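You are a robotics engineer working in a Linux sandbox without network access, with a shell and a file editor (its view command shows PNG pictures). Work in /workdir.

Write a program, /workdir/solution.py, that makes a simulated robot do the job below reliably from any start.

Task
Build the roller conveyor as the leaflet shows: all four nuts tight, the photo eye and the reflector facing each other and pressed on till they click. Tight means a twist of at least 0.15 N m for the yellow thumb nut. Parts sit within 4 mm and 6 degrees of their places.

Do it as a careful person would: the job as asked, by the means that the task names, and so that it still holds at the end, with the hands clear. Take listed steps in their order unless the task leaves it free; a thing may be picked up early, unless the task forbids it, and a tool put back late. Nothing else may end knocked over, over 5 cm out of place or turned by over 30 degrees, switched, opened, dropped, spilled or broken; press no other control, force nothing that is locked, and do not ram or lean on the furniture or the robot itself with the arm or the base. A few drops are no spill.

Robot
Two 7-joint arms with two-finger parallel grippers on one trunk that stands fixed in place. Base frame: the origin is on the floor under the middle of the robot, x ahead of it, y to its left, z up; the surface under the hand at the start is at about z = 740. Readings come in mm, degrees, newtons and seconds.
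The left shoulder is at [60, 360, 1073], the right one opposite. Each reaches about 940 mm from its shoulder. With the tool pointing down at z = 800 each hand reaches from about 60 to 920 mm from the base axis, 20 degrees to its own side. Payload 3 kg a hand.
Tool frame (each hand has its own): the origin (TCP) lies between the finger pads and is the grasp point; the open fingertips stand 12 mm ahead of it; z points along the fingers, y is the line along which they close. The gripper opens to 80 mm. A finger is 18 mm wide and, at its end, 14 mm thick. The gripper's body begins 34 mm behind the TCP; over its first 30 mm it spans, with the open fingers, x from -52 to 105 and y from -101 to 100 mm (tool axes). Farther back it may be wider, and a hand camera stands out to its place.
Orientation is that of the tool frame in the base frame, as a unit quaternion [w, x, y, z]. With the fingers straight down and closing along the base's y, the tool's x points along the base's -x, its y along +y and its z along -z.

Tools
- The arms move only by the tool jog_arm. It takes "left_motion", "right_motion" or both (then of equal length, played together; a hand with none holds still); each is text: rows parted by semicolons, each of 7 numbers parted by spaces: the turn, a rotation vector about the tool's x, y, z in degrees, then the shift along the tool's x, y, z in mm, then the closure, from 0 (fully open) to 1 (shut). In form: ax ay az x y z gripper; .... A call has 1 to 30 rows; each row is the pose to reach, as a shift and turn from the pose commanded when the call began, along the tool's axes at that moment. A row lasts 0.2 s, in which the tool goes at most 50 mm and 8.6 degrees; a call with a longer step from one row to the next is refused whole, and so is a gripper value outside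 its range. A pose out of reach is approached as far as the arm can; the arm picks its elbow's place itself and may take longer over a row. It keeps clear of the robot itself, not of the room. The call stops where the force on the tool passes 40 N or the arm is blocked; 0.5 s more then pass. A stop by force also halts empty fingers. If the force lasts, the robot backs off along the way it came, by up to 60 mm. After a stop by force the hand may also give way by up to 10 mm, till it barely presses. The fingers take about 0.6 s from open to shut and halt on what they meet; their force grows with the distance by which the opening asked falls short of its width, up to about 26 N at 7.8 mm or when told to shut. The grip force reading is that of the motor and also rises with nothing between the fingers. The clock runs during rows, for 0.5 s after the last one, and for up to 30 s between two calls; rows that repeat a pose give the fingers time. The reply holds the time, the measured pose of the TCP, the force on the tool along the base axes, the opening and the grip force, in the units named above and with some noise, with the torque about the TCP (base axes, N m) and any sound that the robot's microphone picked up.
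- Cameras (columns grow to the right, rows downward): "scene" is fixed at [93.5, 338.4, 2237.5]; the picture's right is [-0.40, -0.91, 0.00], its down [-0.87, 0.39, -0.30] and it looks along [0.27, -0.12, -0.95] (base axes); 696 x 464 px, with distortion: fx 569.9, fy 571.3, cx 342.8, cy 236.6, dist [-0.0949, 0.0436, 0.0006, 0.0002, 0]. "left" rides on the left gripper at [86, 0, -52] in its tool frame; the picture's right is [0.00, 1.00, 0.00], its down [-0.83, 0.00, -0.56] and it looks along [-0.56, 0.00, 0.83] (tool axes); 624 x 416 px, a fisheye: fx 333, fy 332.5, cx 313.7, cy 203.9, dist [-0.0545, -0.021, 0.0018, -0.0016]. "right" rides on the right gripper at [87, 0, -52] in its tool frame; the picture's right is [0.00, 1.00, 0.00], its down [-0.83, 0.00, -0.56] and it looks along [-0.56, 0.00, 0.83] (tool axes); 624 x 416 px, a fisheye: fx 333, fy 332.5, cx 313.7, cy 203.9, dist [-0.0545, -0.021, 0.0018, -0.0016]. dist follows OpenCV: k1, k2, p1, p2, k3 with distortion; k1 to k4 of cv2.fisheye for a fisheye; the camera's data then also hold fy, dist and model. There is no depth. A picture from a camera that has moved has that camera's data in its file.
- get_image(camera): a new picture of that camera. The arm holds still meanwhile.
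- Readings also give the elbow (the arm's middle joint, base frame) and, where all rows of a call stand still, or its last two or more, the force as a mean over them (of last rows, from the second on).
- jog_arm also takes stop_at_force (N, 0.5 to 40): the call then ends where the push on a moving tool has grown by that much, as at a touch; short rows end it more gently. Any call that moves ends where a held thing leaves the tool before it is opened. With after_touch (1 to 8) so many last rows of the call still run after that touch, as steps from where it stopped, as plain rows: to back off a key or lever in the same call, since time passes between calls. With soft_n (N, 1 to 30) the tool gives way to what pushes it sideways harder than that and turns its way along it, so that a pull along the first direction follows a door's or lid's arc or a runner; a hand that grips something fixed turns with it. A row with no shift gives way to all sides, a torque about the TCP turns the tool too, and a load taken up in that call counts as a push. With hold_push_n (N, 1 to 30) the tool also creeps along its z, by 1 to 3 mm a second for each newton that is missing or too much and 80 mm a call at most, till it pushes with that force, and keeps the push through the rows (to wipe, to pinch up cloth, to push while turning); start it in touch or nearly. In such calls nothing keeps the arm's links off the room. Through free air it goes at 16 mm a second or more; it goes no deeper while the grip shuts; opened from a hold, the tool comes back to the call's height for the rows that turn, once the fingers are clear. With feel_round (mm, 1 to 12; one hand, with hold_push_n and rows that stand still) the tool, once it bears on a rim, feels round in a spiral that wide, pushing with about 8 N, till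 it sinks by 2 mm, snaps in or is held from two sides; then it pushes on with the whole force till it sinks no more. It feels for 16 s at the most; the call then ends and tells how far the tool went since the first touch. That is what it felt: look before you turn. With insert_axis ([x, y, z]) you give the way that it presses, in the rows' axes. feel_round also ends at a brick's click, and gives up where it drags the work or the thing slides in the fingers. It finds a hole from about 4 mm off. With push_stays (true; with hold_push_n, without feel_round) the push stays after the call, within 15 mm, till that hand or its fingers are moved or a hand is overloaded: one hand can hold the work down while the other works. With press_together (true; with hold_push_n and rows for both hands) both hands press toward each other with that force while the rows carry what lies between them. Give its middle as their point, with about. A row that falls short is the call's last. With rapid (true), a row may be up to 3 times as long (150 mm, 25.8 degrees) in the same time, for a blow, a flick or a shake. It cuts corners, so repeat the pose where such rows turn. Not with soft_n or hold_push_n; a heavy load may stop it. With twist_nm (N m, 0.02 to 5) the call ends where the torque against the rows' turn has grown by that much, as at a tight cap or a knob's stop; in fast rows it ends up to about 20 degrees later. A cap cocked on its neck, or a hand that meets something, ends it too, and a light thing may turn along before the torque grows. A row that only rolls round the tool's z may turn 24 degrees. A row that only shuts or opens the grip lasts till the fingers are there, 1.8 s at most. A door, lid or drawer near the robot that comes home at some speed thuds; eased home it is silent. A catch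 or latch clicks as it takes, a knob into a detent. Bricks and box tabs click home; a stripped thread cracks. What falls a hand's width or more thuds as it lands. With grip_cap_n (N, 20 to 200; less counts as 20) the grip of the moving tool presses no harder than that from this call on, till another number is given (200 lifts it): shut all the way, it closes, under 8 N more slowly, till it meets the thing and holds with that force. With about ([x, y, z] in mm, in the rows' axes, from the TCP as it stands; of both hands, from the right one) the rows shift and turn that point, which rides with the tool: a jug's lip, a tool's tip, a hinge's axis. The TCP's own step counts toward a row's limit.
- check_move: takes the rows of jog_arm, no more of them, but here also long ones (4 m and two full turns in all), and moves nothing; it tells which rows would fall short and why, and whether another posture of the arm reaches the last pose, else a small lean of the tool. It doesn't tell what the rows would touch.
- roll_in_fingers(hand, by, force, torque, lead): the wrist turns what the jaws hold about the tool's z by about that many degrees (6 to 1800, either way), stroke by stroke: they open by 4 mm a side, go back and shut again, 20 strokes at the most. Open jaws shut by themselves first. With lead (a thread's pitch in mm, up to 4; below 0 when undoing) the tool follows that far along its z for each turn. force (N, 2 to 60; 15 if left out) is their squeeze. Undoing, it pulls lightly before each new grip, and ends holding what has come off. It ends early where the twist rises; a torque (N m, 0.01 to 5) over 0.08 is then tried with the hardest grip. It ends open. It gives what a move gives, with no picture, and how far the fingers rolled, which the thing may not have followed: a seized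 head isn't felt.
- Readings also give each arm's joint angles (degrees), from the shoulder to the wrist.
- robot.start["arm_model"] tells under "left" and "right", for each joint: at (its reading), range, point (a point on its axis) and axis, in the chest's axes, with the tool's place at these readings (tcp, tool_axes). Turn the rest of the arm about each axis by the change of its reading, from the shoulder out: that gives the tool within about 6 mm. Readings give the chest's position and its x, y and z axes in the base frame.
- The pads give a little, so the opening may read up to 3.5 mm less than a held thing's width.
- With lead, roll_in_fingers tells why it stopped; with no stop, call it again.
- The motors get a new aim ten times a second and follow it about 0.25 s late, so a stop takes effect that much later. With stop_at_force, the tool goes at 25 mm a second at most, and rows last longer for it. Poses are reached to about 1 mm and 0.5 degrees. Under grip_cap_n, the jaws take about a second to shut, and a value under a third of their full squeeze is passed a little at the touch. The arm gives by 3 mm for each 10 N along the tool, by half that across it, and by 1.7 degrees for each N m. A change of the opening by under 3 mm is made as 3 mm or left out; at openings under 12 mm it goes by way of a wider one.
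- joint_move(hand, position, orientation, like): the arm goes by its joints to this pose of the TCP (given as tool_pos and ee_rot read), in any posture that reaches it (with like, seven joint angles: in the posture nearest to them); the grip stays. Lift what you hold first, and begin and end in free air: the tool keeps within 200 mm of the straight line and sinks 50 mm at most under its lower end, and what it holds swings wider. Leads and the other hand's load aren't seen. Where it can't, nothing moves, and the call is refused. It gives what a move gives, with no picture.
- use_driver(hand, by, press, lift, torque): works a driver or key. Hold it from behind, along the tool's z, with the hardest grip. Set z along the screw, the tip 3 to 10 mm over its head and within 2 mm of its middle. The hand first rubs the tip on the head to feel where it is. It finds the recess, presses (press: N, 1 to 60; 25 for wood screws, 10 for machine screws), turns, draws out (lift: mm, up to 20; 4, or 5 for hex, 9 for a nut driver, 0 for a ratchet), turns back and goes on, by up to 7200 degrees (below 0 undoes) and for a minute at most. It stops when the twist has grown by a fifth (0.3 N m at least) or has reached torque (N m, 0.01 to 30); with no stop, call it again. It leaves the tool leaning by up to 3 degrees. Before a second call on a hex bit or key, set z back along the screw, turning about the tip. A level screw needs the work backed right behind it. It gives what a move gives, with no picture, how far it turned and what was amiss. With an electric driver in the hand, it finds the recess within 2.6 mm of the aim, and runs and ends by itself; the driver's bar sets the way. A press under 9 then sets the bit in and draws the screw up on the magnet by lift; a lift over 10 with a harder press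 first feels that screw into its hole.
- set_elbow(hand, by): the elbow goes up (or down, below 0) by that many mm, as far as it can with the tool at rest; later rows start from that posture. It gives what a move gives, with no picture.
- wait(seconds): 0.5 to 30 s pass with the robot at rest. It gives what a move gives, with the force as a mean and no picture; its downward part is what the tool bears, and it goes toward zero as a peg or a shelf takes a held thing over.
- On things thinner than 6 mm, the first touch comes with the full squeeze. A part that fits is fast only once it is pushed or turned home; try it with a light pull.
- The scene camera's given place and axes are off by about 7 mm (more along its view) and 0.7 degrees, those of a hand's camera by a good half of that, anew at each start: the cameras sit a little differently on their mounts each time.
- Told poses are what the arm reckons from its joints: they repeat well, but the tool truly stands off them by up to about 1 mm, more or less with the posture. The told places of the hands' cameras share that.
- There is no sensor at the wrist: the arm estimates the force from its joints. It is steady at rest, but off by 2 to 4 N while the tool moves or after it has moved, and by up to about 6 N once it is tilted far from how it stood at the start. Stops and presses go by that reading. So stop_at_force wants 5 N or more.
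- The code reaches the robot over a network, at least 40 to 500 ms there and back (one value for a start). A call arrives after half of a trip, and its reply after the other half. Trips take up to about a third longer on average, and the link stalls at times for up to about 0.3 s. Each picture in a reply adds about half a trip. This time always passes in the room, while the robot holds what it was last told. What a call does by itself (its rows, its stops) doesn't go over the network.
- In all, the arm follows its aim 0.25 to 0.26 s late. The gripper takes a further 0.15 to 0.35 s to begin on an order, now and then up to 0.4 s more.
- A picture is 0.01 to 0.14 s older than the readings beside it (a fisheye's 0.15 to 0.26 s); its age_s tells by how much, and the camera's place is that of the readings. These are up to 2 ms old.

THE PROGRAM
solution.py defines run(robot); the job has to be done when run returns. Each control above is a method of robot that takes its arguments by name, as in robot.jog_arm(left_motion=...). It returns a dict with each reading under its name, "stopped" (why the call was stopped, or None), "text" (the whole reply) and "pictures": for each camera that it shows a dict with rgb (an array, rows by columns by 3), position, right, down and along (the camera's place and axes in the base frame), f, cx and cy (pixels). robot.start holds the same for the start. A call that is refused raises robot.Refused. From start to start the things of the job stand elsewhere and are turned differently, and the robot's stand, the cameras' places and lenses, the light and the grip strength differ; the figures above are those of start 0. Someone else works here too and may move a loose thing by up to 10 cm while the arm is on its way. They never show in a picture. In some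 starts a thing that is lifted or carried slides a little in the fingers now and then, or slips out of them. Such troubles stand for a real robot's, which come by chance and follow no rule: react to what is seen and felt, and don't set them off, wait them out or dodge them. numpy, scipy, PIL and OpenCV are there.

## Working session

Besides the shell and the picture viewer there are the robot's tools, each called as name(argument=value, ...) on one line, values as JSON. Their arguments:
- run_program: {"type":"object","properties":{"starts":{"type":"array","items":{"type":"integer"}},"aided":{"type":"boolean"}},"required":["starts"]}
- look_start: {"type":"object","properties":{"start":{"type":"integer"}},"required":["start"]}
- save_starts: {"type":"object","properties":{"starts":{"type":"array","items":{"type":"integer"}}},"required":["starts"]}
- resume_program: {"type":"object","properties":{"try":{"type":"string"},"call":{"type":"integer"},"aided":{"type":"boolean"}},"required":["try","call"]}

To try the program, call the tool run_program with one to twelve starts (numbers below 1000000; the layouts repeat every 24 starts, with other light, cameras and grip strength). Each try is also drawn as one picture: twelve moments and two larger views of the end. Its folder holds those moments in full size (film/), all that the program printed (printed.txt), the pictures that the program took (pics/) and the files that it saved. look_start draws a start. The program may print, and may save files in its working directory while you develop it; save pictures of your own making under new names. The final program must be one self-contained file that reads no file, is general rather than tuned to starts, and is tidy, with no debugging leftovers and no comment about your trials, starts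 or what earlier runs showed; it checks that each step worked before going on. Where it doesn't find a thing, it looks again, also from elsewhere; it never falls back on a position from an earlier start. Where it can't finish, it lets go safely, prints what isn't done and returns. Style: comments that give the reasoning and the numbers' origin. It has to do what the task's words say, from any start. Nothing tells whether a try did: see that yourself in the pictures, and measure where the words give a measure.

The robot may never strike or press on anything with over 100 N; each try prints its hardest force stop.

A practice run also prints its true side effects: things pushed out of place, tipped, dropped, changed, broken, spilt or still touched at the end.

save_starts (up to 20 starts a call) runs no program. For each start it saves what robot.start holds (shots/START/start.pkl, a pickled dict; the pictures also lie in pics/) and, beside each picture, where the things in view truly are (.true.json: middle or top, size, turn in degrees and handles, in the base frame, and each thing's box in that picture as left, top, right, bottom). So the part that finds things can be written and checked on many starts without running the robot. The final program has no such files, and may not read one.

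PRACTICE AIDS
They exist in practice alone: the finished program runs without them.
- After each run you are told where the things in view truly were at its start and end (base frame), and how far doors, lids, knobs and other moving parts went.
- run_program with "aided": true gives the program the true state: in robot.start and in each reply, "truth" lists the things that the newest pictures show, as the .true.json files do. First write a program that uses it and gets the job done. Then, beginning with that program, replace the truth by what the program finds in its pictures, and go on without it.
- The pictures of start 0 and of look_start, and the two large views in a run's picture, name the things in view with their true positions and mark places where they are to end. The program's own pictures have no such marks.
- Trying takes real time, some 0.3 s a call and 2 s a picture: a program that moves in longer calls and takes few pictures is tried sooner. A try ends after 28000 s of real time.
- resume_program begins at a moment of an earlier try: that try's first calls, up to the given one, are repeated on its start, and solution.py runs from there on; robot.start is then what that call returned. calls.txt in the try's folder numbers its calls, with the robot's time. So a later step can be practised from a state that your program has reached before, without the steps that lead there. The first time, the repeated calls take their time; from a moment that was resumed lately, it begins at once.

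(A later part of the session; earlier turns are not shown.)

```bash
cd /workdir && cat src/70_lookout.py
```

```text
class Lookout:
    """Keeps the site up to date by the hand cameras."""

    def __init__(self, site, arms, planner, pilot):
        self.site, self.arms, self.planner, self.pilot = site, arms, planner, pilot
        self.dice = np.random.default_rng(0)

    def look_from(self, arm, place, yaw, pitch):
        """A picture with the hand at this place, or as much nearer to its shoulder as its reach asks."""
        back = unit((arm.kin.shoulder - place) * (1, 1, 0))
        poses = np.array([pose(place + d * back, hand_down(yaw, pitch)) for d in range(0, 161, 20)])
        self.pilot.travel(arm, poses[np.argmax(self.planner.effort(arm, poses) < 4)])
        return arm.look()

    def look_at(self, point, earlier=(), distance=270.0, facing=Z):
        """A picture of a point from as near the direction `facing` as may be, and unlike the earlier ones."""
        site, choices = self.site, []
        turns = np.array([pose(R=hand_down(yaw, pitch) @ rot(X, side))
                          for yaw in range(-150, 181, 30) for pitch in (-27, -14, 0, 14) for side in (-16, 0, 16)])
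        sight = rot(Y, -27) @ Z             # the clear middle of the picture, between its rim and the fingers
        toward = -turns[:, :3, :3] @ sight
        cost = (np.degrees(np.arccos(np.clip(toward @ facing, -1, 1))) / 20) ** 2
        for view in earlier:
            cost += 12 * np.exp(-(norm(toward - unit(view.eye - point)) / 0.3) ** 2)
        around = point + 15 * np.array([X, -X, Y, -Y]) + 10 * Z
        screens = (site.frame + site.tall + all_boxes(site.mounted)).near(point, distance)
        cost += [10 * screens.hide(point + distance * d, around).mean() for d in toward]
        for arm in self.arms:
            poses = pose(point) @ turns @ pose(-arm.mount[:3, 3] - distance * sight)
            free = np.flatnonzero(hand_boxes(80).clearance(poses, site.obstacles(), 30.0) > 25) if not arm.load else []
            # Turning the hand and calling on the other arm take time.
            way = norm(poses[free, :3, 0] - arm.T[:3, 0]) / 3 + (apart(arm.T, PARK[arm.side])[0] < 10)
            choices += zip(cost[free] + way + self.planner.effort(arm, poses[free]), poses[free], [arm] * len(free))
        cost, T, arm = min(choices, key=lambda choice: choice[0], default=(np.inf, None, None))
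        if not np.isfinite(cost):
            return []
        self.pilot.travel(arm, T)
        if arm.width < 70:
            arm.fingers(80)
        return [arm.look()]

    def take_bearings(self):
        """Finds the frame, the bench and the leaflet, sets the cameras right, and reads the leaflet."""
        site, views = self.site, []
        self.pilot.park(*self.arms)
        site.plate = self.find_frame()
        site.tall = Boxes([box((160, 500), (-500, 500), (-PLATE_LEVEL, 255))]).moved(site.plate)
        x, y, _ = site.plate[:3, 3]
        for arm, side in zip(self.arms, (1, -1)):
            self.calibrate(arm, side)
            views += [self.look_from(arm, *spot) for spot in (((x - 70, y, 970), 0, -3), ((x + 70, y + 300 * side, 1090), 0, -8),
                                                             ((390, y + 300 * side, 1080), 0, -25))]
        site.frame = frame_boxes().moved(site.plate)
        self.measure_bench(views)
        for place in ((0, 0), (-60, 150), (-60, -150)):
            leaflet = find_leaflet(Chart(views, site.plate, BENCH, (60, 340), (-420, 420), site.frame), views, site.frame)
            if leaflet is not None:
                break
            views.append(self.look_from(self.arms[int(place[1] < 0)], (x + place[0], y + place[1], 1050), 0, 0))
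        else:
            raise Setback("the leaflet was not found")
        site.tall = leaflet_boxes(leaflet)
        panel, tries = apply(leaflet, (-20, -135, 47)), []
        for _ in range(4):
            tries += self.look_at(panel, tries, 260, unit(Z - 0.7 * leaflet[:3, 0]))
            reading = tries and read_leaflet(tries[-1], leaflet)
            if reading:
                site.steps = leaflet_steps(*reading)
                return
        raise Setback("the leaflet could not be read")

    def find_frame(self):
        for place in ((620, 0), (480, 0), (560, 250), (560, -250)):
            plate, score = find_plate(self.look_from(self.arms[int(place[1] < 0)], (*place, 1080), 0, -18))
            if score > 0.3:
                return pose(plate[:3, 3], rot(Z, heading(plate[:3, 0])))
        raise Setback("the frame was not found")

    def calibrate(self, arm, side):
        """Sights the plate from five turns of the hand: it seems to wander by the camera's error on its mount."""
        site, views, seen = self.site, [], []
        for ahead, yaw, pitch in ((20, 0, -22), (-40, -70, 0), (-40, 0, 0), (-40, 70, 0), (-112, 0, 18),
                                  (-20, -35, -12), (-20, 35, -12), (-70, 0, 8)):
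            view = self.look_from(arm, (site.plate[0, 3] + ahead, site.plate[1, 3] + 20 * side, 945), yaw, pitch)
            plate, score = find_plate(view)
            views.append(view)
            if score > 0.3 and apart(plate, site.plate)[0] < 25:
                seen.append((view.T, plate))
            if len(seen) >= 4 and len(views) >= 5:
                break
        else:
            raise Setback(f"the {arm.side} camera does not show the plate")
        for _ in range(2):
            plate, error = fit_mount(seen)
            arm.mount = arm.mount @ error
            for view in views:
                view.T = view.T @ error
            seen = [(view.T, T) for view in views for T in [register(view, plate)[0]] if T is not None] or seen
        arm.neutral = camera_shade(views, plate)
        if arm is self.arms[0]:
            site.plate = pose((*plate[:2, 3], BENCH + PLATE_LEVEL), plate[:3, :3])
        offset = site.plate[:3, 3] - plate[:3, 3]
        arm.bias, arm.T, arm.aim = arm.bias + offset, shifted(arm.T, offset), shifted(arm.aim, offset)

    def measure_bench(self, views):
        """The blue top's outline. Walls rise behind it and on its right; on its left stands another bench."""
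        site = self.site
        chart = Chart(views, site.plate, BENCH, (-450, 560), (-760, 760), site.frame)
        blue = ndimage.binary_opening(chart.shows(BENCH_BLUE) > 0.2, iterations=3)
        (near, far), (right, left) = (axis[blue.sum(k) > 40][[0, -1]] for axis, k in ((chart.xs, 1), (chart.ys, 0)))
        site.bench = chart.frame @ pose(((near + far) / 2, (right + left) / 2, 0)), np.array([far - near, left - right, 0]) / 2
        site.walls = Boxes([box((far - 12, far + 200), (right, left), (0, 1200)),
                            box((near - 600, far), (right - 200, right + 12), (0, 1200)),
                            box((near, far), (left + 70, left + 200), (0, 250))]).moved(chart.frame)

    def take_stock(self, shift=(0, 0)):
        """Goes over the whole bench in strips, and adds the things that are not yet known."""
        site, views = self.site, []
        T, half = site.bench
        for strip, y in enumerate(np.linspace(half[1] - 125, 125 - half[1], 5)):
            for x in np.arange(110 - half[0], half[0] - 100, 215)[::(-1) ** strip]:
                point = apply(T, (x + shift[0], y + shift[1], 10))
                while site.tall.gap(point) < 25:            # draw back into the lane before the leaflet
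                    point = point - 15 * T[:3, 0]
                views += self.look_at(point)
        self.add_things(views, T[:3, 3], half)

    def add_things(self, views, middle, half):
        """Searches the pictures for the missing things, on a part of the bench with this middle and these half sizes."""
        site = self.site
        x, y, _ = apply(inv(site.plate), middle)
        screens = site.frame + site.tall + all_boxes(site.mounted)
        chart = Chart(views, site.plate, BENCH + 13, (x - half[0], x + half[0]), (y - half[1], y + half[1]), screens)
        for kind in [kind for kind, count in site.missing().items() if count]:
            parts = all_boxes(t for t in site.loose if t.kind is not TRAY)
            hidden_by = screens + parts if kind is TRAY else screens
            for spot in likely_spots(chart, kind, parts, 2 * site.missing()[kind] + 4):
                if site.missing()[kind] and site.has_room(kind, shifted(spot, -5 * Z)):
                    self.admit(kind, *recognise(kind, spot, views, hidden_by), views, hidden_by)

    def admit(self, kind, T, score, views, screens):
        """Notes a find if it can lie there. A faint one has to show well in two more pictures."""
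        site = self.site
        if score < 0.55 or not site.has_room(kind, T) or kind.shape.boxes.clearance(T[None], site.frame)[0] < -6:
            return
        if score < 0.72:
            spot, closer = T[:3, 3], []
            for _ in range(2):
                closer += self.look_at(spot, best_views(views, spot, screens, 1) + closer, 230)
            T, score = recognise(kind, level_frame(T), closer, screens)
        if score > 0.7:
            site.note(Thing(kind, T))

    def search(self):
        """Looks for the things that have gone: from above their last places, then from round about."""
        site = self.site
        for thing in [thing for thing in site.lost if not thing.sought]:
            thing.sought, views = True, []
            for reach, angle in ((0, 0), (0, 0), (130, 0), (130, 90), (130, 180), (130, 270)):
                point = np.r_[thing.T[:2, 3], BENCH + 10] + rot(Z, angle) @ X * reach
                if thing in site.lost and site.on_bench(point, -40):
                    views += self.look_at(point, views if not reach else ())
                    if len(views) > 1:
                        self.add_things(views, thing.T[:3, 3], (300, 300))

    def refresh(self, views, spot, reach):
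        """Fits anew the loose things round a spot, and strikes off those that are gone or have plainly moved."""
        site = self.site
        for thing in [t for t in site.loose if t.boxes().gap(spot) < reach and not any(t is arm.load for arm in self.arms)]:
            kind, screens = thing.kind, site.things(thing, *(t for t in site.loose if t.kind is TRAY))
            if kind.shape.exposure(views[-1], thing.T, screens) < 0.35:
                continue
            shows = kind.shape.likeness(views[-1:], thing.T, screens, shaded=True) > 0.5
            T, score = settle_on(kind, thing.T, views, screens, 2.0, 0.4)
            if score < 0.72 or len(views) > 1 and not shows:
                T, score = settle_on(kind, thing.T, views[-1:], screens, 6.0, 0.4)
            if score > 0.62 and apart(T, thing.T)[0] < 8:
                thing.T = T
            elif kind is not TRAY and (score > 0.62 or not shows):
                site.strike_off(thing)

    def review(self, spot):
        """Checks the things round a spot where something unforeseen has happened."""
        views = self.look_at(np.r_[spot[:2], BENCH + 10])
        if views:
            self.refresh(views, spot, 170)

    def sight_load(self, arm, view):
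        """Fits the held thing, if it shows. The pads centre and square it, but between them it may slide or turn."""
        near, far = (fit(arm.load.kind.shape, view.tool @ arm.grip, [view], [slide, 0.4, slide, 0.2, turn, 0.3],
                         view.tool[:3, :3], trust=0.6) for slide, turn in ((0.8, 0.7), (4, 6)))
        T, score = far if far[1] > near[1] + 0.05 else near
        if score > 0.55:
            arm.grip = inv(view.tool) @ T
        return score > 0.55

    def sight_frame(self, view, otherwise):
        """The frame as it stands to the hand in this posture, with the arm's own error in it."""
        plate, _ = register(view, self.site.plate)
        return plate if plate is not None and apart(plate, self.site.plate)[0] < 5 else otherwise

    def sight_seat(self, thing, views):
        """Where a part that should be in its seat truly lies, and how well it shows there."""
        kind, screens = thing.kind, self.site.things(thing)
        doubt = [2, 2, 2, 0 if kind in ROLLERS else 2, 3, 0 if kind is NUT else 3]
        return fit(kind.shape, thing.T, views, doubt, thing.T[:3, :3], screens, 0.3)

    def inspect(self):
        """A last look along the conveyor, in case later work has disturbed a part."""
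        site = self.site
        views = [view for y in (110, 0, -110) for view in self.look_at(apply(site.plate, (0, y, BAR_TOP)), distance=230)]
        for thing in site.mounted[::-1]:
            self.check_seat(thing, best_views(views, thing.T[:3, 3] + 12 * Z, site.things(thing), 2))

    def check_seat(self, thing, views):
        """Whether a mounted part sits within the task's 4 mm and 6 degrees, less the doubt of a picture.

        If it doesn't seem so even from two more sides, it counts as loose again."""
        site, spot = self.site, thing.T[:3, 3]
        for _ in range(3):
            T, score = self.sight_seat(thing, views)
            shift, turn = apart(T, thing.T)
            if score > 0.6 and shift < 3 and turn < 4:
                return True
            if len(views) < 3:
                views = views + self.look_at(spot, views, 220)
        site.mounted.remove(thing)
        site.loose.append(thing)
        thing.T = T
        if score < 0.6:
            site.strike_off(thing)
        return False
```

```bash
cd /workdir && cat src/80_builder.py; cat dev/trace.py dev/lib.py dev/build.py dev/sub.py
```

```text
class Builder:
    """Takes the parts to their seats in the leaflet's order, and checks each before the next."""

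    def __init__(self, robot):
        self.site = Site()
        self.arms = [Arm(robot, side) for side in ("left", "right")]
        self.planner = Planner(self.site, self.arms)
        self.pilot = Pilot(self.site, self.arms)
        self.lookout = Lookout(self.site, self.arms, self.planner, self.pilot)

    def close_in(self, move, hand, opening):
        """Brings the hand over its pose at a thing, with two looks on the way. Returns that pose, corrected."""
        arm, thing, planned, views = move.arm, move.thing, move.thing.T, []
        self.pilot.travel(arm, shifted(hand, 110 * Z))
        arm.fingers(opening)
        for height, reach in ((110, 130), (40, 45)):
            if views:
                arm.move(shifted(thing.T @ inv(planned) @ hand, height * Z))
            views.append(arm.look())
            self.lookout.refresh(views, hand[:3, 3], reach + thing.boxes().gap(hand[:3, 3]))
            shift, turn = apart(thing.T @ inv(planned) @ hand, hand)
            if thing not in self.site.loose or shift > 10 or turn > 10:
                raise Setback(f"the {thing.kind.name} does not lie as it did")
        return thing.T @ inv(planned) @ hand

    @staticmethod
    def descend(arm, hand, room):
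        """The last stretch down beside a thing: as exact as the room asks, and ended by a light touch."""
        arm.settle(shifted(hand, 25 * Z), np.clip(room / 3, 0.4, 1.0))
        if arm.lower(hand[2, 3], 8, 20) and arm.T[2, 3] > hand[2, 3] + 1.5:
            arm.move(shifted(arm.aim, 30 * Z))
            raise Setback(f"the {arm.side} fingers met something on their way down")

    def widest(self, thing, hand, width, least, most):
        """The opening that leaves the fingers as much room to the part as to its neighbours, and that room."""
        obstacles, openings = self.site.obstacles(thing), np.arange(width + least, min(width + most, 80) + 1, 1.0)
        rooms = [min(hand_boxes(o).clearance(hand[None], obstacles, 12.0)[0], (o - width) / 2) for o in openings]
        return openings[np.argmax(rooms)], max(rooms)

    def pick(self, move):
        arm, thing = move.arm, move.thing
        grip = inv(move.take) @ thing.T
        opening, _ = self.widest(thing, move.take, move.width, 4, 22)
        hand = self.close_in(move, move.take, opening)
        better, room = self.widest(thing, hand, move.width, 4, 22)
        if room < 0.7:
            raise Setback(f"there is no room for the fingers at the {thing.kind.name}")
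        if abs(better - opening) >= 3:          # the gripper makes no smaller steps
            arm.fingers(better)
        self.descend(arm, hand, room)
        arm.fingers(0)
        if not -3 < arm.width - move.width < 2:
            width = arm.width
            arm.fingers(max(better, width + 4))
            raise Setback(f"the fingers closed to {width} mm and not on the {thing.kind.name}")
        arm.load, arm.grip = thing, shifted(grip, (inv(arm.T) @ thing.T - grip)[:3, 3] * (1, 0, 1))

    def carry(self, arm, hand):
        arm.move(shifted(arm.aim, 20 * Z), 50)      # slowly while it is among its neighbours
        self.pilot.travel(arm, hand)

    def release(self, arm):
        """Opens the fingers as far as there is room, and draws them off along their pads."""
        opening, _ = self.widest(arm.load, arm.T, arm.width + 1, 2.5, 12)
        arm.load = None
        arm.fingers(opening)
        across = arm.aim[:3, 1]
        arm.move(shifted(arm.aim, 15 * unit(Z - across[2] * across)), 40)
        arm.move(shifted(arm.aim, 45 * Z))

    def put_down(self, arm, target):
        """Sets the load on the bench by touch, and looks how it has come to lie."""
        thing = arm.load
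        self.carry(arm, shifted(target @ inv(arm.grip), 45 * Z))
        seen = self.lookout.sight_load(arm, arm.look())
        hand = target @ inv(arm.grip)
        arm.move(shifted(hand, 40 * Z), 50)
        arm.lower(hand[2, 3] - 2, 6)
        if seen and arm.T[2, 3] > hand[2, 3] + 5 and thing.misses < 6:
            arm.move(shifted(arm.aim, 30 * Z))
            raise Setback(f"something lies where the {thing.kind.name} was to go")
        thing.T = target
        self.release(arm)
        self.lookout.refresh([arm.look()], target[:3, 3], 10)

    def push(self, move):
        """Slides a thing along the bench with the shut fingers."""
        arm, thing = move.arm, move.thing
        start = self.close_in(move, move.start, 0)
        stroke = start[:3, :3] @ move.start[:3, :3].T @ move.stroke
        path = np.array([shifted(start, share * stroke) for share in np.linspace(0, 1, 9)])
        room = hand_boxes(0).clearance(path, self.site.obstacles(thing), 3.0).min()
        if room < 0.3:
            raise Setback(f"there is no room to push the {thing.kind.name}")
        self.descend(arm, start, room)
        stopped = arm.glide(shifted(arm.aim, stroke), 20, stop_at_force=10)
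        way = unit(stroke)
        thing.T = shifted(thing.T, max((arm.T - start)[:3, 3] @ way - 3, 0) * way)
        arm.move(shifted(arm.aim, -2 * way + 2 * Z), 20)
        arm.move(shifted(arm.aim, 90 * Z))
        self.lookout.refresh([arm.look()], thing.T[:3, 3], 90)
        if stopped:
            raise Setback(f"the {thing.kind.name} does not slide freely")

    def mount(self, arm, target, seat):
        """Gets the held part into its seat and checks it there."""
        site, thing = self.site, arm.load
        hand = target @ inv(arm.grip)
        # A part that was left in or on its seat needs only to be pressed or screwed home.
        if apart(arm.T, shifted(hand, 3 * Z))[0] > 7 or not self.engage(arm, hand):
            self.offer(arm, target)
        tight = thing.kind is not NUT or self.tighten(arm)
        thing.T = site.plate @ seat
        site.loose.remove(thing)
        site.mounted.append(thing)
        self.release(arm)
        if not self.lookout.check_seat(thing, [arm.look()]):
            raise Setback(f"the {thing.kind.name} does not sit in its place")
        if not tight:
            raise GivenUp("a nut does not get tight")

    def offer(self, arm, target):
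        """Carries the held part over its seat and lowers it in, with frame and part sighted in one picture."""
        kind, plate = arm.load.kind, self.site.plate
        place = inv(plate) @ target
        self.carry(arm, shifted(target @ inv(arm.grip), (kind.rise + 45) * Z))
        # The picture leaves most doubt along the hand's x, which is near its line of sight.
        for aside in ((0, 0), (0, 0), (1, 0), (-1, 0), (0, 0.8), (0, -0.8), (2, 0), (-2, 0)):
            view = arm.look()
            plate = self.lookout.sight_frame(view, plate)
            if not self.lookout.sight_load(arm, view):
                raise Setback(f"the {kind.name} is not in the fingers as it should be")
            hand = plate @ place @ inv(arm.grip)
            hand = shifted(hand, level_frame(hand)[:3, :2] @ aside)
            arm.settle(shifted(hand, kind.rise * Z), 0.35)
            if self.engage(arm, hand):
                return
            arm.move(shifted(arm.aim, kind.rise * Z), 30)
            arm.move(shifted(hand, (kind.rise + 45) * Z))
        raise Setback(f"the {kind.name} does not go into its seat")

    @staticmethod
    def engage(arm, hand):
        """Goes down till the part bears. Tells whether it is deep enough, has clicked or has caught its thread."""
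        kind = arm.load.kind
        arm.lower(hand[2, 3] - kind.push / 3, kind.push, 10)        # the arm gives 3 mm for 10 N
        if kind in SENSORS and 4 < arm.T[2, 3] - hand[2, 3] < 11:   # on the top of its post, 8 mm over the seat
            arm.feel_in(kind.push + 5)
        if kind is NUT and arm.T[2, 3] < hand[2, 3] + 12:           # a nut meets its stud 6.5 mm over the rail
            arm.glide(arm.turned(90), 200, hold_push_n=4)
            arm.resync()
            return arm.is_held_fast()
        if kind not in SENSORS:
            return arm.T[2, 3] < hand[2, 3] + 2.5
        for force in (20, 26):
            if "snap" not in arm.heard and arm.T[2, 3] < hand[2, 3] + 5:
                arm.lower(arm.aim[2, 3] - force / 3, force, 8)
        return "snap" in arm.heard

    @staticmethod
    def tighten(arm):
        """Runs the nut down its six turns, 900 degrees to a call, and wrings it till it takes more than the task asks."""
        for call in range(8):
            stopped = arm.roll(1800 if call < 2 else 400)
            if arm.width < 5:
                return False
            # The roll's own stop goes by a noisy reading and may leave less than the 0.15 N m.
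            if (stopped or call >= 2) and arm.wring() > 0.18:
                return True
        return False

    def recover(self):
        """After a setback: puts down what a hand still holds, and finds anew the things that were concerned."""
        site = self.site
        for arm in self.arms:
            if arm.load and arm.width < 5:
                arm.load.T, arm.load = arm.T, None
            if arm.load:
                with self.attempt(arm.load):
                    self.put_down(arm, self.planner.resting_place(arm))
        while site.doubts:
            thing, spot = site.doubts.pop()
            if thing in site.loose:
                site.strike_off(thing)
            self.lookout.review(spot)
        self.lookout.search()

    @contextmanager
    def attempt(self, thing):
        """Notes a setback against the thing and the place where it was."""
        spot = thing.T[:3, 3]
        try:
            yield
        except Setback:
            thing.misses += 1
            self.site.doubts = [(thing, spot)]
            raise

    def perform(self, move, seat=None):
        with self.attempt(move.thing):
            if isinstance(move, Push):
                return self.push(move)
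            self.pick(move)
            if seat is None:
                self.put_down(move.arm, move.target)
            else:
                self.mount(move.arm, move.target, seat)

    def fill(self, kind, seat, seats):
        """Gets a part of this kind into the seat, one of the seats of a step, whatever has to be moved first."""
        site, planner, precautions = self.site, self.planner, 4 * (seat is seats[0])
        for _ in range(24):
            try:
                self.recover()
                things = [thing for thing in site.loose if thing.kind is kind]
                if not things:
                    self.lookout.take_stock(planner.dice.uniform(-60, 60, 2))
                    continue
                move, mounts = precautions and planner.precaution(kind, seats), False
                precautions = precautions - 1 if move else 0
                if not move:
                    move, mounts = planner.next_move(things, seat)
                move = move or planner.make_room(things)
                if not move:
                    raise GivenUp(f"no {kind.name} can be reached")
                self.perform(move, seat if mounts else None)
                if mounts:
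                    return
            except Setback as setback:
                print("Trying again:", setback)
        raise GivenUp(f"the {kind.name} could not be mounted")

    def build(self):
        persist(self.lookout.take_bearings)
        persist(self.lookout.take_stock)
        for _ in range(3):
            for task in self.site.empty_seats():
                self.fill(*task)
            persist(self.lookout.inspect)
            if not self.site.empty_seats():
                return
        raise GivenUp("parts do not stay in their places")

    def stand_down(self):
        """Puts down what a hand still holds, if need be just where it is, and takes both hands away."""
        for arm in self.arms:
            with suppress(GivenUp):
                persist(lambda: arm.load and self.put_down(arm, self.planner.resting_place(arm)))
            if arm.load:
                with suppress(Setback):
                    arm.lower(BENCH, 6)
                    self.release(arm)
        with suppress(GivenUp):
            persist(lambda: self.pilot.park(*self.arms))


def persist(step):
    """Tries a step up to three times."""
    for _ in range(3):
        try:
            return step()
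        except Setback as setback:
            reason = str(setback)
            print("Trying again:", reason)
    raise GivenUp(reason)


def run(robot):
    builder = Builder(robot)
    try:
        builder.build()
        print("The conveyor is built.")
    except GivenUp as reason:
        site = builder.site
        left = Counter(kind.name for kind, _, _ in site.empty_seats()) if site.steps else {kind.name: kind.count for kind in PARTS}
        print(f"Not finished: {reason}. Not mounted:", ", ".join(f"{n} x {name}" for name, n in left.items()) or "nothing")
    finally:
        builder.stand_down()


# ---- development tracing ----
import pickle, time, os, sys, traceback, io
np.set_printoptions(suppress=True, precision=1, linewidth=200)
cv2.setNumThreads(1)
KINDS = {k.name: k for k in PARTS + (TRAY,)}
class Tap:
    def __init__(s, robot):
        s.r, s.start, s.Refused, s.n, s.truth, s.t = robot, robot.start, robot.Refused, 0, {}, 0
        s.f = open('replies.pkl', 'wb'); s.keep('start', {}, robot.start)
    def keep(s, name, args, o):
        if isinstance(o, dict):
            s.t = o.get('t', s.t)
            o = dict(o, pictures={k: {a: b for a, b in v.items() if a != 'rgb'} for k, v in o['pictures'].items()})
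        pickle.dump((name, args, o), s.f); s.f.flush()
    def __getattr__(s, name):
        def call(**a):
            s.n += 1
            if s.n > BUDGET: raise RuntimeError('call budget spent')
            try: o = getattr(s.r, name)(**a)
            except s.Refused as e:
                log('REFUSED', name, e); s.keep(name, a, str(e)); raise
            s.keep(name, a, o)
            heard = [l for l in o['text'].split('\n') if l.startswith('heard')]
            if heard or (o['stopped'] and 'as much as was asked' not in o['stopped']): log('  !', name, (o['stopped'] or '')[:150], *heard)
            return o
        return call
TAP = None; B = None; LOG = None; BUDGET = 1450
def log(*a): print(f'[{TAP.n if TAP else 0} {TAP.t if TAP else 0:.0f}s]', *a, flush=True, file=LOG)
def six(T): return np.r_[T[:3, 3], turn_vector(T[:3, :3])]
def at(T): return '(%.0f,%.0f,%.0f)' % tuple(T[:3, 3])
def wrap_method(cls, name, before=None, after=None):
    f = getattr(cls, name)
    def g(*a, **k):
        c = before(*a, **k) if before else None
        r = f(*a, **k)
        if after: after(r, c, *a, **k)
        return r
    setattr(cls, name, g)
class Pick(pickle.Pickler):
    def persistent_id(s, o):
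        return ('kind', o.name) if isinstance(o, Kind) else ('robot',) if isinstance(o, Tap) else None
class Unpick(pickle.Unpickler):
    def persistent_load(s, i): return KINDS[i[1]] if i[0] == 'kind' else TAP
    def find_class(s, m, n): return globals()[n] if m in ('<run_path>', '__main__', 'builtins') and n in globals() else super().find_class(m, n)
def snapshot():
    site = B.site
    d = {k: (v.items if isinstance(v, Boxes) else v) for k, v in vars(site).items() if k not in ('loose', 'mounted', 'lost', 'doubts', 'steps')}
    things = lambda ts: [dict(vars(t), kind=t.kind.name) for t in ts]
    arms = [{k: v for k, v in vars(a).items() if k not in ('robot', 'kin', 'reply', 'load')} | {'load': site.loose.index(a.load) if a.load in site.loose else None} for a in B.arms]
    with open('snaps.pkl', 'ab') as f:
        pickle.dump(dict(n=TAP.n, site=d, loose=things(site.loose), mounted=things(site.mounted), lost=things(site.lost), arms=arms), f)
def keep_view(r, c, arm):
    r.n = TAP.n; r.side = arm.side
    with open('views.pkl', 'ab') as f: pickle.dump(dict(n=TAP.n, side=arm.side, T=r.T, tool=r.tool, opening=r.opening, neutral=r.neutral, grip=arm.grip if arm.load else None, load=arm.load and arm.load.kind.name), f)
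wrap_method(Arm, 'look', after=keep_view)
def stock(r, c, self, *a): log('  missing', {k.name: n for k, n in self.site.missing().items() if n}, 'cpu %.0f' % time.process_time())
wrap_method(Lookout, 'add_things', lambda self, *a, **k: snapshot(), lambda r, c, self, *a, **k: stock(r, c, self))
def admitted(r, c, self, kind, T, score, *a):
    new = len(self.site.loose) > c[0]
    if new: t = self.site.loose[-1]; t.score = score; log('  found', kind.name, at(t.T), '%.0f' % heading(level_frame(t.T)[:3, 0]), 'up', t.T[2, :3], '%.2f' % score, 'checked' * (TAP.n > c[1]))
    elif TAP.n > c[1]: log('  rejected', kind.name, at(T), '%.2f' % score)
wrap_method(Lookout, 'admit', lambda self, *a: (len(self.site.loose), TAP.n), admitted)
wrap_method(Lookout, 'calibrate', after=lambda r, c, self, arm, side: log('calib', arm.side, six(inv(arm.told_mount) @ arm.mount), arm.bias, self.site.plate[:3, 3]))
wrap_method(Lookout, 'measure_bench', after=lambda r, c, self, v: log('bench', apply(inv(self.site.plate), self.site.bench[0][:3, 3]), self.site.bench[1]))
def refreshed(r, c, self, views, *a):
    for t, T in c:
        if t not in self.site.loose: log('  gone', t.kind.name, at(T))
        elif apart(t.T, T)[0] > 1.5 or apart(t.T, T)[1] > 2: log('  refit', t.kind.name, at(T), (t.T - T)[:3, 3], '%.1f' % apart(t.T, T)[1])
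wrap_method(Lookout, 'refresh', lambda self, *a: [(t, t.T) for t in self.site.loose], refreshed)
wrap_method(Lookout, 'sight_load', lambda self, arm, v: arm.grip, lambda r, c, self, arm, v: log('  load' if r else '  LOAD UNSEEN', (arm.grip - c)[:3, 3], turn_vector(arm.grip[:3, :3] @ c[:3, :3].T)))
wrap_method(Lookout, 'sight_frame', after=lambda r, c, self, v, o: r is o and log('  frame not registered'))
wrap_method(Lookout, 'sight_seat', after=lambda r, c, self, t, *a: log('  seat', t.kind.name, (r[0] - t.T)[:3, 3], turn_vector(r[0][:3, :3] @ t.T[:3, :3].T), '%.2f' % r[1]))
wrap_method(Builder, 'pick', lambda self, m: log('PICK', m.arm.side, m.thing.kind.name, at(m.thing.T), '->', at(m.target), 'lean %.0f cost %.1f cpu %.0f' % (lean(m.take), m.cost, time.process_time())))
wrap_method(Builder, 'push', lambda self, m: log('PUSH', m.arm.side, m.thing.kind.name, at(m.thing.T), m.stroke, 'lean %.0f cost %.1f cpu %.0f' % (lean(m.start), m.cost, time.process_time())))
def wrap_static(cls, name, after):
    f = getattr(cls, name)
    def g(*a, **k):
        r = f(*a, **k); after(r, *a, **k); return r
    setattr(cls, name, staticmethod(g))
wrap_static(Builder, 'engage', lambda r, arm, hand: log('  insert', r, (arm.T - hand)[:3, 3], 'F', arm.force, 'stop' if arm.reply['stopped'] else ''))
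wrap_static(Builder, 'tighten', lambda r, arm: log('  tight', r, at(arm.T)))
wrap_method(Arm, 'feel_in', lambda self, f: self.T, lambda r, c, self, f: log('  felt', (self.T - c)[:3, 3], self.force, self.reply['text'].split('chest axes')[1].split('\n', 1)[1].replace('\n', ' | ')[:300], self.reply['stopped']))
wrap_method(Arm, 'wring', after=lambda r, c, self: log('  twist %.2f' % r))
wrap_method(Builder, 'put_down', lambda self, arm, T: log('  put down at', at(T)))
_fill = Builder.fill
def fill(self, *a):
    try: _fill(self, *a)
    except GivenUp as e:
        log('GIVEN UP', e); FAILS.append(str(e))
        raise
FAILS = []; Builder.fill = fill
wrap_method(Lookout, 'inspect', lambda self: (snapshot(), log('INSPECT')))
wrap_method(Builder, 'recover', lambda self: snapshot())
_run = run
def run(robot):
    global TAP, B, LOG
    LOG = open('log.txt', 'w'); out, sys.stdout = sys.stdout, LOG
    TAP = Tap(robot)
    if RESUME:
        g = dict(globals()); exec('import glob,json,re\nnp.set_printoptions' + open('/workdir/dev/lib.py').read().split('np.set_printoptions')[1], g)
        old = g['Run'](RESUME[0]); B = old.builder(RESUME[1]); TAP.n = RESUME[1]; open('origin.txt', 'w').write(old.d.split('/')[-1])
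        for a in B.arms:
            a.robot = TAP
            if B.n != RESUME[1]: a.read([r[2] for r in old.replies[:RESUME[1] + 1] if r and 'left_ee_rot' in r[2]][-1]); a.aim = a.T.copy(); a.load = None
        B.lookout.take_bearings = lambda: None; B.site.steps = leaflet_steps([5, 7], 1)
        stock0 = B.lookout.take_stock; B.lookout.take_stock = lambda *a: a and stock0(*a)
    else: B = Builder(TAP)
    try:
        if MODE == 'survey':
            steps = B.lookout.take_bearings(); B.lookout.take_stock(); snapshot()
        elif MODE == 'full':
            cls = Builder; globals()['Builder'] = lambda r: B
            _run(TAP)
        else: experiment(B)
    except Exception: traceback.print_exc(file=sys.stdout)
    log('end cpu %.0f' % time.process_time())
    sys.stdout = out; L = open('log.txt').read().split('\n')
    print('mounted', len(B.site.mounted), 'setbacks', sum(l.startswith('Trying') for l in L), FAILS, '|', ' | '.join(l[:100] for l in L[-4:-1] if not l.startswith('[') or 'end cpu' in l))
import glob,json,pickle,time,sys,re
for f in sorted(glob.glob('/workdir/src/[0-9]*.py')): exec(compile(open(f).read(),f,'exec'))
np.set_printoptions(suppress=True,precision=2,linewidth=170)
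def picture(path):
    path=path[:-4] if path.endswith('.png') else path
    d=json.load(open(path+'.json')); d['rgb']=cv2.imread(path+'.png')[...,::-1].copy(); return d
def save(name,rgb,k=1):
    if rgb.dtype!=np.uint8: rgb=np.clip(rgb,0,255).astype(np.uint8)
    if k!=1: rgb=cv2.resize(rgb,None,fx=k,fy=k,interpolation=cv2.INTER_CUBIC)
    cv2.imwrite('/workdir/view/'+name,rgb[...,::-1] if rgb.ndim==3 else rgb)
def tiles(ims,cols):
    ims=list(ims); h=max(i.shape[0] for i in ims); w=max(i.shape[1] for i in ims)
    ims=[np.pad(i,((0,h-i.shape[0]),(0,w-i.shape[1]))+((0,0),)*(i.ndim-2)) for i in ims]
    while len(ims)%cols: ims.append(np.zeros_like(ims[0]))
    return np.vstack([np.hstack(ims[i:i+cols]) for i in range(0,len(ims),cols)])
def label(im,s):
    im=np.ascontiguousarray(im); cv2.putText(im,str(s),(4,16),0,0.55,(255,255,0),2); return im
def six(T): return np.r_[T[:3,3],turn_vector(T[:3,:3])]
def start_truth(s):
    out=[]
    for c in ('scene','left','right'):
        for t in json.load(open(f'/workdir/shots/{s}/pics/000_{c}.true.json'))['things']:
            if not any(o['name']==t['name'] and o['centre']==t['centre'] for o in out): out.append(t)
    return out
def start(s): return pickle.load(open(f'/workdir/shots/{s}/start.pkl','rb'))
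def tool_of(o,side):
    w,x,y,z=o[side+'_ee_rot']; return pose(o[side+'_tool_pos'],Rotation.from_quat([x,y,z,w]).as_matrix())
def survey(s):
    f=glob.glob(f'/workdir/runs/00[89]_start{s}/survey.pkl')
    if not f: return None
    out=[]; st=start(s)
    for side,o in pickle.load(open(f[0],'rb')):
        v=View(o['pictures'][side]); v.side=side
        v.mount=inv(tool_of(st,side))@View(st['pictures'][side]).told
        v.tool=v.told@inv(v.mount)
        out.append(v)
    return out
def world(s):
    C=pickle.load(open('/workdir/dev/calib.pkl','rb')).get(s)
    if C is None: return None,None
    V=survey(s)
    for v in V:
        E,b=C[v.side]; v.T=shifted(v.told@E,b); v.tool=shifted(v.tool,b)
    for side,ks in (('left',(0,1)),('right',(8,9))):
        b=bench_shade([V[k] for k in ks],C['plate'])
        for v in V:
            if v.side==side: v.bench=b
    return V,C['plate']
DEBUG=False
def draw(v,shape,T,r=40,screens=None,size=300,gamma=.7):
    uv=v.project(T[:3,3]); d=norm(v.eye-T[:3,3]); k=size/2/(333*r/d)
    M=np.array([[-k,0,size/2+k*uv[0]],[0,-k,size/2+k*uv[1]]])
    im=cv2.warpAffine(v.rgb,M,(size,size),flags=cv2.INTER_CUBIC); im=(255*(im/255)**gamma).astype(np.uint8)
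    if shape is None: return im
    p,n,c=shape.outline(v,T,screens)
    for q,cc in zip(v.project(apply(T,p))@M[:,:2].T+M[:,2],c): cv2.circle(im,(int(q[0]*4),int(q[1]*4)),4,(0,255,0) if cc else (255,0,255),-1,shift=2)
    return im
KINDS={k.name:k for k in PARTS+(TRAY,)}; KINDS.update(rail=RAIL,nut=NUT)
def shot(path,s=0,state=None):
    side='left' if 'left' in path.split('/')[-1] else 'right'
    st=start(s); v=View(picture(path)); m=inv(tool_of(st,side))@View(st['pictures'][side]).told
    C=pickle.load(open(state or '/workdir/dev/state0.pkl','rb')); mount,b=C[side]
    v.tool=shifted(v.told@inv(m),b); v.T=v.tool@mount; v.bench=shot.bench[side]; return v
def records(path):
    out=[]
    with open(path,'rb') as f:
        while True:
            try: out.append(pickle.load(f))
            except EOFError: return out
def rundir(r): return glob.glob(f'/workdir/runs/{r}' if '_' in str(r) else f'/workdir/runs/*_start{r}')[-1] if '_' in str(r) else sorted(glob.glob(f'/workdir/runs/*_start{r}'))[-1]
class Run:
    def __init__(s,r):
        s.d=rundir(r); s.replies=records(s.d+'/replies.pkl'); s.meta={m['n']:m for m in records(s.d+'/views.pkl')}; s.snaps=records(s.d+'/snaps.pkl')
        s.start=s.replies[0][2]; s.Refused=KeyError
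        if glob.glob(s.d+'/origin.txt'):
            o=Run(open(s.d+'/origin.txt').read()); s.start=o.start; n0=min([x['n'] for x in s.snaps]+[n-2 for n in s.meta]); s.replies=[None]*n0+s.replies
        else:
            for c in s.start['pictures']: s.start['pictures'][c]=picture(f'{s.d}/pics/000_{c}')
        s.files=sorted(glob.glob(s.d+'/pics/*.png'),key=lambda f:int(f.split('/')[-1].split('_')[0]))
        s.neutral={}
        if any('bench' in m for m in s.meta.values()):
            f=s.d+'/neutral.pkl'
            if not glob.glob(f): pickle.dump({side:camera_shade([s.view(n) for n,m in s.meta.items() if m['side']==side and m['bench'] is None][-5:],s.snaps[0]['site']['plate']) for side in ('left','right')},open(f,'wb'))
            s.neutral=pickle.load(open(f,'rb'))
            for m in s.meta.values(): m['neutral']=None if m['bench'] is None else s.neutral[m['side']]
    def view(s,n):
        m=s.meta[n]; v=View(picture(s.files[list(s.meta).index(n)-len(s.meta)])); vars(v).update(m); return v
    def builder(s,n):
        S=[x for x in s.snaps if x['n']<=n][-1]; B=Builder(s); site=B.site
        for k,v in S['site'].items(): setattr(site,k,Boxes(v) if k in ('frame','tall','walls') else v)
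        def th(d): t=Thing(KINDS[d['kind']],d['T']); vars(t).update({k:v for k,v in d.items() if k!='kind'}); return t
        site.loose=[th(d) for d in S['loose']]; site.mounted=[th(d) for d in S['mounted']]; site.lost=[th(d) for d in S['lost'] if isinstance(d,dict)]; site.doubts=[]
        for a,d in zip(B.arms,S['arms']): vars(a).update(d); a.neutral=s.neutral.get(a.side,a.neutral); a.load=None if d['load'] is None else site.loose[d['load']]
        B.n=S['n']; return B
    def truth(s,n): return s.replies[n][2].get('truth')
import glob,sys
mode=sys.argv[1] if len(sys.argv)>1 else 'final'
s='\n\n'.join(open(f).read().strip('\n')+'\n' for f in sorted(glob.glob('/workdir/src/[0-9]*.py')))
if mode!='final':
    s="import os\nos.environ['OMP_NUM_THREADS']=os.environ['OPENBLAS_NUM_THREADS']='1'\n"+s+f"\nMODE={mode!r}\nRESUME={(sys.argv[2],int(sys.argv[3])) if len(sys.argv)>3 else None!r}\n"+open('/workdir/dev/trace.py').read()
if mode.endswith('.py'): s+='\n'+open(mode).read()
compile(s,'solution.py','exec')
open('/workdir/solution.py','w').write(s); print(len(s.split('\n')),'lines')
def sub(path,old,new,count=1):
    path=path if '/' in path else '/workdir/src/'+[f for f in __import__('os').listdir('/workdir/src') if f.startswith(path)][0]
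    s=open(path).read(); assert old in s,(path,old); open(path,'w').write(s.replace(old,new,count))
```

```bash
cd /workdir && cat dev/lg.py dev/p1.py; ls runs | tail -15; grep -n "PICK\|Trying\|GIVEN" runs/031_start55/log.txt | tail -40
```

```text
import sys,re,glob
# lg.py RUN FROM TO : compact log
d=sorted(glob.glob(f'/workdir/runs/*start{sys.argv[1]}'))[-1] if '_' not in sys.argv[1] else '/workdir/runs/'+sys.argv[1]
a,b=(int(x) for x in (sys.argv[2:4] or (0,99999))); n=0
for l in open(d+'/log.txt'):
    m=re.match(r'\[(\d+) \d+s\]',l)
    if m: n=int(m[1]); l=f'{n}'+l[m.end():]
    if not a<=n<=b or '  found' in l and n<140 or 'refit tray' in l or '! j' in l and 'heard' not in l: continue
    l=re.sub(r'stopped in row \d+ \(\w+ hand\): |; the commanded.*?(?=heard|$)|\(the readings.*|the \w+ arm was stopped: | cpu \d+','',l.rstrip())
    print(re.sub(r' +',' ',l).replace('[ ','[').replace('Trying again','RETRY')[:140])
exec(open('/workdir/dev/lib.py').read())
W=pickle.load(open('/workdir/dev/w2.pkl','rb'))
COL={'blue roller':(40,80,255),'grey roller':(150,150,150),'guide rail':(255,255,255),'thumb nut':(255,220,0),'end stop':(255,0,0),'photo eye':(0,0,0),'reflector':(255,130,0),'tray':(190,140,80)}
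def topview(site,k=0.5):
    im=np.full((int(720*k),int(1220*k),3),(70,110,140),np.uint8); P=site.plate
    def put(bx,c):
        for B,h in bx.items:
            p=apply(inv(P),apply(B,h*CORNERS)); uv=np.c_[610-p[:,1],430-p[:,0]]*k
            cv2.fillConvexPoly(im,cv2.convexHull((uv*8).astype(np.int32)),c,cv2.LINE_AA,3)
    f=site.frame; put(Boxes(f.items[:1]),(110,120,110)); put(Boxes(f.items[1:]),(200,200,200)); put(site.tall,(220,215,200))
    for t in sorted(site.loose+site.mounted,key=lambda t:t.kind is not TRAY): put(t.kind.shape.boxes.moved(t.T),COL[t.kind.name])
    return im
def make(s):
    r,th=W[s]; R=Run(r); B=R.builder(R.snaps[0]['n']); B.site.loose=[Thing(KINDS[n],T) for n,T in th]; return B
def simulate(s,stop=None):
    B=make(s); site=B.site; out=[]; t0=time.time(); extra=[0]
    at=lambda T: '(%.0f,%.0f)'%tuple(apply(inv(site.plate),T[:3,3])[:2])
    def perform(m,seat=None):
        tag=m.thing.kind.name.replace(' roller','').split()[-1]
        if seat is not None:
            if m.cost>5: out.append(f'{tag}:{m.arm.side[0]}{m.cost:.0f}')
            site.loose.remove(m.thing); site.mounted.append(Thing(m.thing.kind,site.plate@seat)); return
        extra[0]+=1
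        if isinstance(m,Push):
            out.append(f'[push {tag}{at(m.thing.T)} {norm(m.stroke):.0f}@{heading(m.stroke):.0f} c{m.cost:.0f}]'); m.thing.T=shifted(m.thing.T,m.stroke-3*unit(m.stroke))
        else:
            out.append(f'[{tag}{at(m.thing.T)}>{at(m.target)} c{m.cost:.0f}]'); m.thing.T=m.target
    def loud(m,seat=None):
        perform(m,seat)
        if LOUD: print('%.0fs'%(time.time()-t0),m.thing.kind.name,'mount %.0f'%m.cost if seat is not None else out[-1],flush=True)
    B.perform=loud; fails=[]
    for kind,seats in leaflet_steps([5,7],1):
        for seat in seats:
            try: B.fill(kind,seat,seats)
            except GivenUp as e:
                t=[t for t in site.loose if t.kind is kind]; out.append('FAIL '+kind.name+''.join(at(x.T) for x in t)); fails.append(kind.name)
                if stop: return B,seat
                site.loose.remove(t[0])
    print(s,'%.0fs'%(time.time()-t0),extra[0],fails,' '.join(out) if fails or VERBOSE else '',flush=True)
    return B,None
VERBOSE=LOUD=False
#MAIN
if 1:
    args=sys.argv[1:]; VERBOSE='v' in args; LOUD='l' in args; args=[a for a in args if a not in 'vl']; L=sorted(W)
    for s in (L[0::2] if args==['a'] else L[1::2] if args==['b'] else map(int,args)): simulate(s)
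028_start59
029_start59
030_start58
031_start51
031_start53
031_start54
031_start55
031_start56
031_start57
031_start60
031_start63
031_start64
031_start67
031_start70
031_start71
114:Trying again: the fingers closed to 0.0 mm and not on the thumb nut
117:[735 1719s] PICK left thumb nut (264,240,748) -> (463,-92,834) lean 0 cost 10.0 cpu 76
118:Trying again: the fingers closed to 0.0 mm and not on the thumb nut
121:[771 1784s] PICK left thumb nut (264,239,748) -> (463,-92,834) lean 0 cost 10.4 cpu 84
122:Trying again: the fingers closed to 0.0 mm and not on the thumb nut
125:[807 1850s] PICK left thumb nut (264,239,748) -> (463,-92,834) lean 0 cost 12.0 cpu 94
126:Trying again: the fingers closed to 0.0 mm and not on the thumb nut
129:[843 1917s] PICK left thumb nut (264,240,748) -> (463,-92,834) lean 0 cost 13.0 cpu 104
130:Trying again: the fingers closed to 0.0 mm and not on the thumb nut
133:[879 1985s] PICK left thumb nut (264,239,748) -> (463,-92,834) lean 0 cost 13.4 cpu 114
134:Trying again: the fingers closed to 0.0 mm and not on the thumb nut
137:[915 2051s] PICK left thumb nut (264,240,748) -> (463,-92,834) lean 0 cost 14.5 cpu 123
138:Trying again: the fingers closed to 0.0 mm and not on the thumb nut
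141:[951 2118s] PICK left thumb nut (264,240,748) -> (463,-92,834) lean 0 cost 16.0 cpu 132
142:Trying again: the fingers closed to 0.0 mm and not on the thumb nut
145:[987 2184s] PICK left thumb nut (264,240,748) -> (463,-92,834) lean 0 cost 17.0 cpu 141
146:Trying again: the fingers closed to 0.0 mm and not on the thumb nut
149:[1023 2253s] PICK left thumb nut (264,239,748) -> (463,-92,834) lean 0 cost 18.0 cpu 150
150:Trying again: the fingers closed to 0.0 mm and not on the thumb nut
153:[1059 2318s] PICK left thumb nut (264,240,748) -> (463,-92,834) lean 0 cost 18.5 cpu 159
154:Trying again: the fingers closed to 0.0 mm and not on the thumb nut
157:[1095 2384s] PICK left thumb nut (264,240,748) -> (463,-92,834) lean 0 cost 19.5 cpu 168
158:Trying again: the fingers closed to 0.0 mm and not on the thumb nut
161:[1131 2451s] PICK left thumb nut (264,240,748) -> (463,-92,834) lean 0 cost 21.0 cpu 178
162:Trying again: the fingers closed to 0.0 mm and not on the thumb nut
165:[1167 2518s] PICK left thumb nut (264,240,748) -> (463,-92,834) lean 0 cost 21.4 cpu 187
166:Trying again: the fingers closed to 0.0 mm and not on the thumb nut
169:[1203 2584s] PICK left thumb nut (264,240,748) -> (463,-92,834) lean 0 cost 23.0 cpu 197
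170:Trying again: the fingers closed to 0.0 mm and not on the thumb nut
173:[1239 2652s] PICK left thumb nut (264,239,748) -> (463,-92,834) lean 0 cost 24.0 cpu 207
174:Trying again: the fingers closed to 0.0 mm and not on the thumb nut
177:[1275 2720s] PICK left thumb nut (264,239,748) -> (463,-92,834) lean 0 cost 24.4 cpu 217
178:Trying again: the fingers closed to 0.0 mm and not on the thumb nut
181:[1311 2788s] PICK left thumb nut (264,239,748) -> (463,-92,834) lean 0 cost 25.4 cpu 228
182:Trying again: the fingers closed to 0.0 mm and not on the thumb nut
185:[1347 2855s] PICK left thumb nut (264,240,748) -> (463,-92,834) lean 0 cost 27.0 cpu 237
186:Trying again: the fingers closed to 0.0 mm and not on the thumb nut
189:[1383 2922s] PICK left thumb nut (264,239,748) -> (463,-92,834) lean 0 cost 28.0 cpu 246
190:Trying again: the fingers closed to 0.0 mm and not on the thumb nut
191:[1405 2968s] GIVEN UP the thumb nut could not be mounted
```

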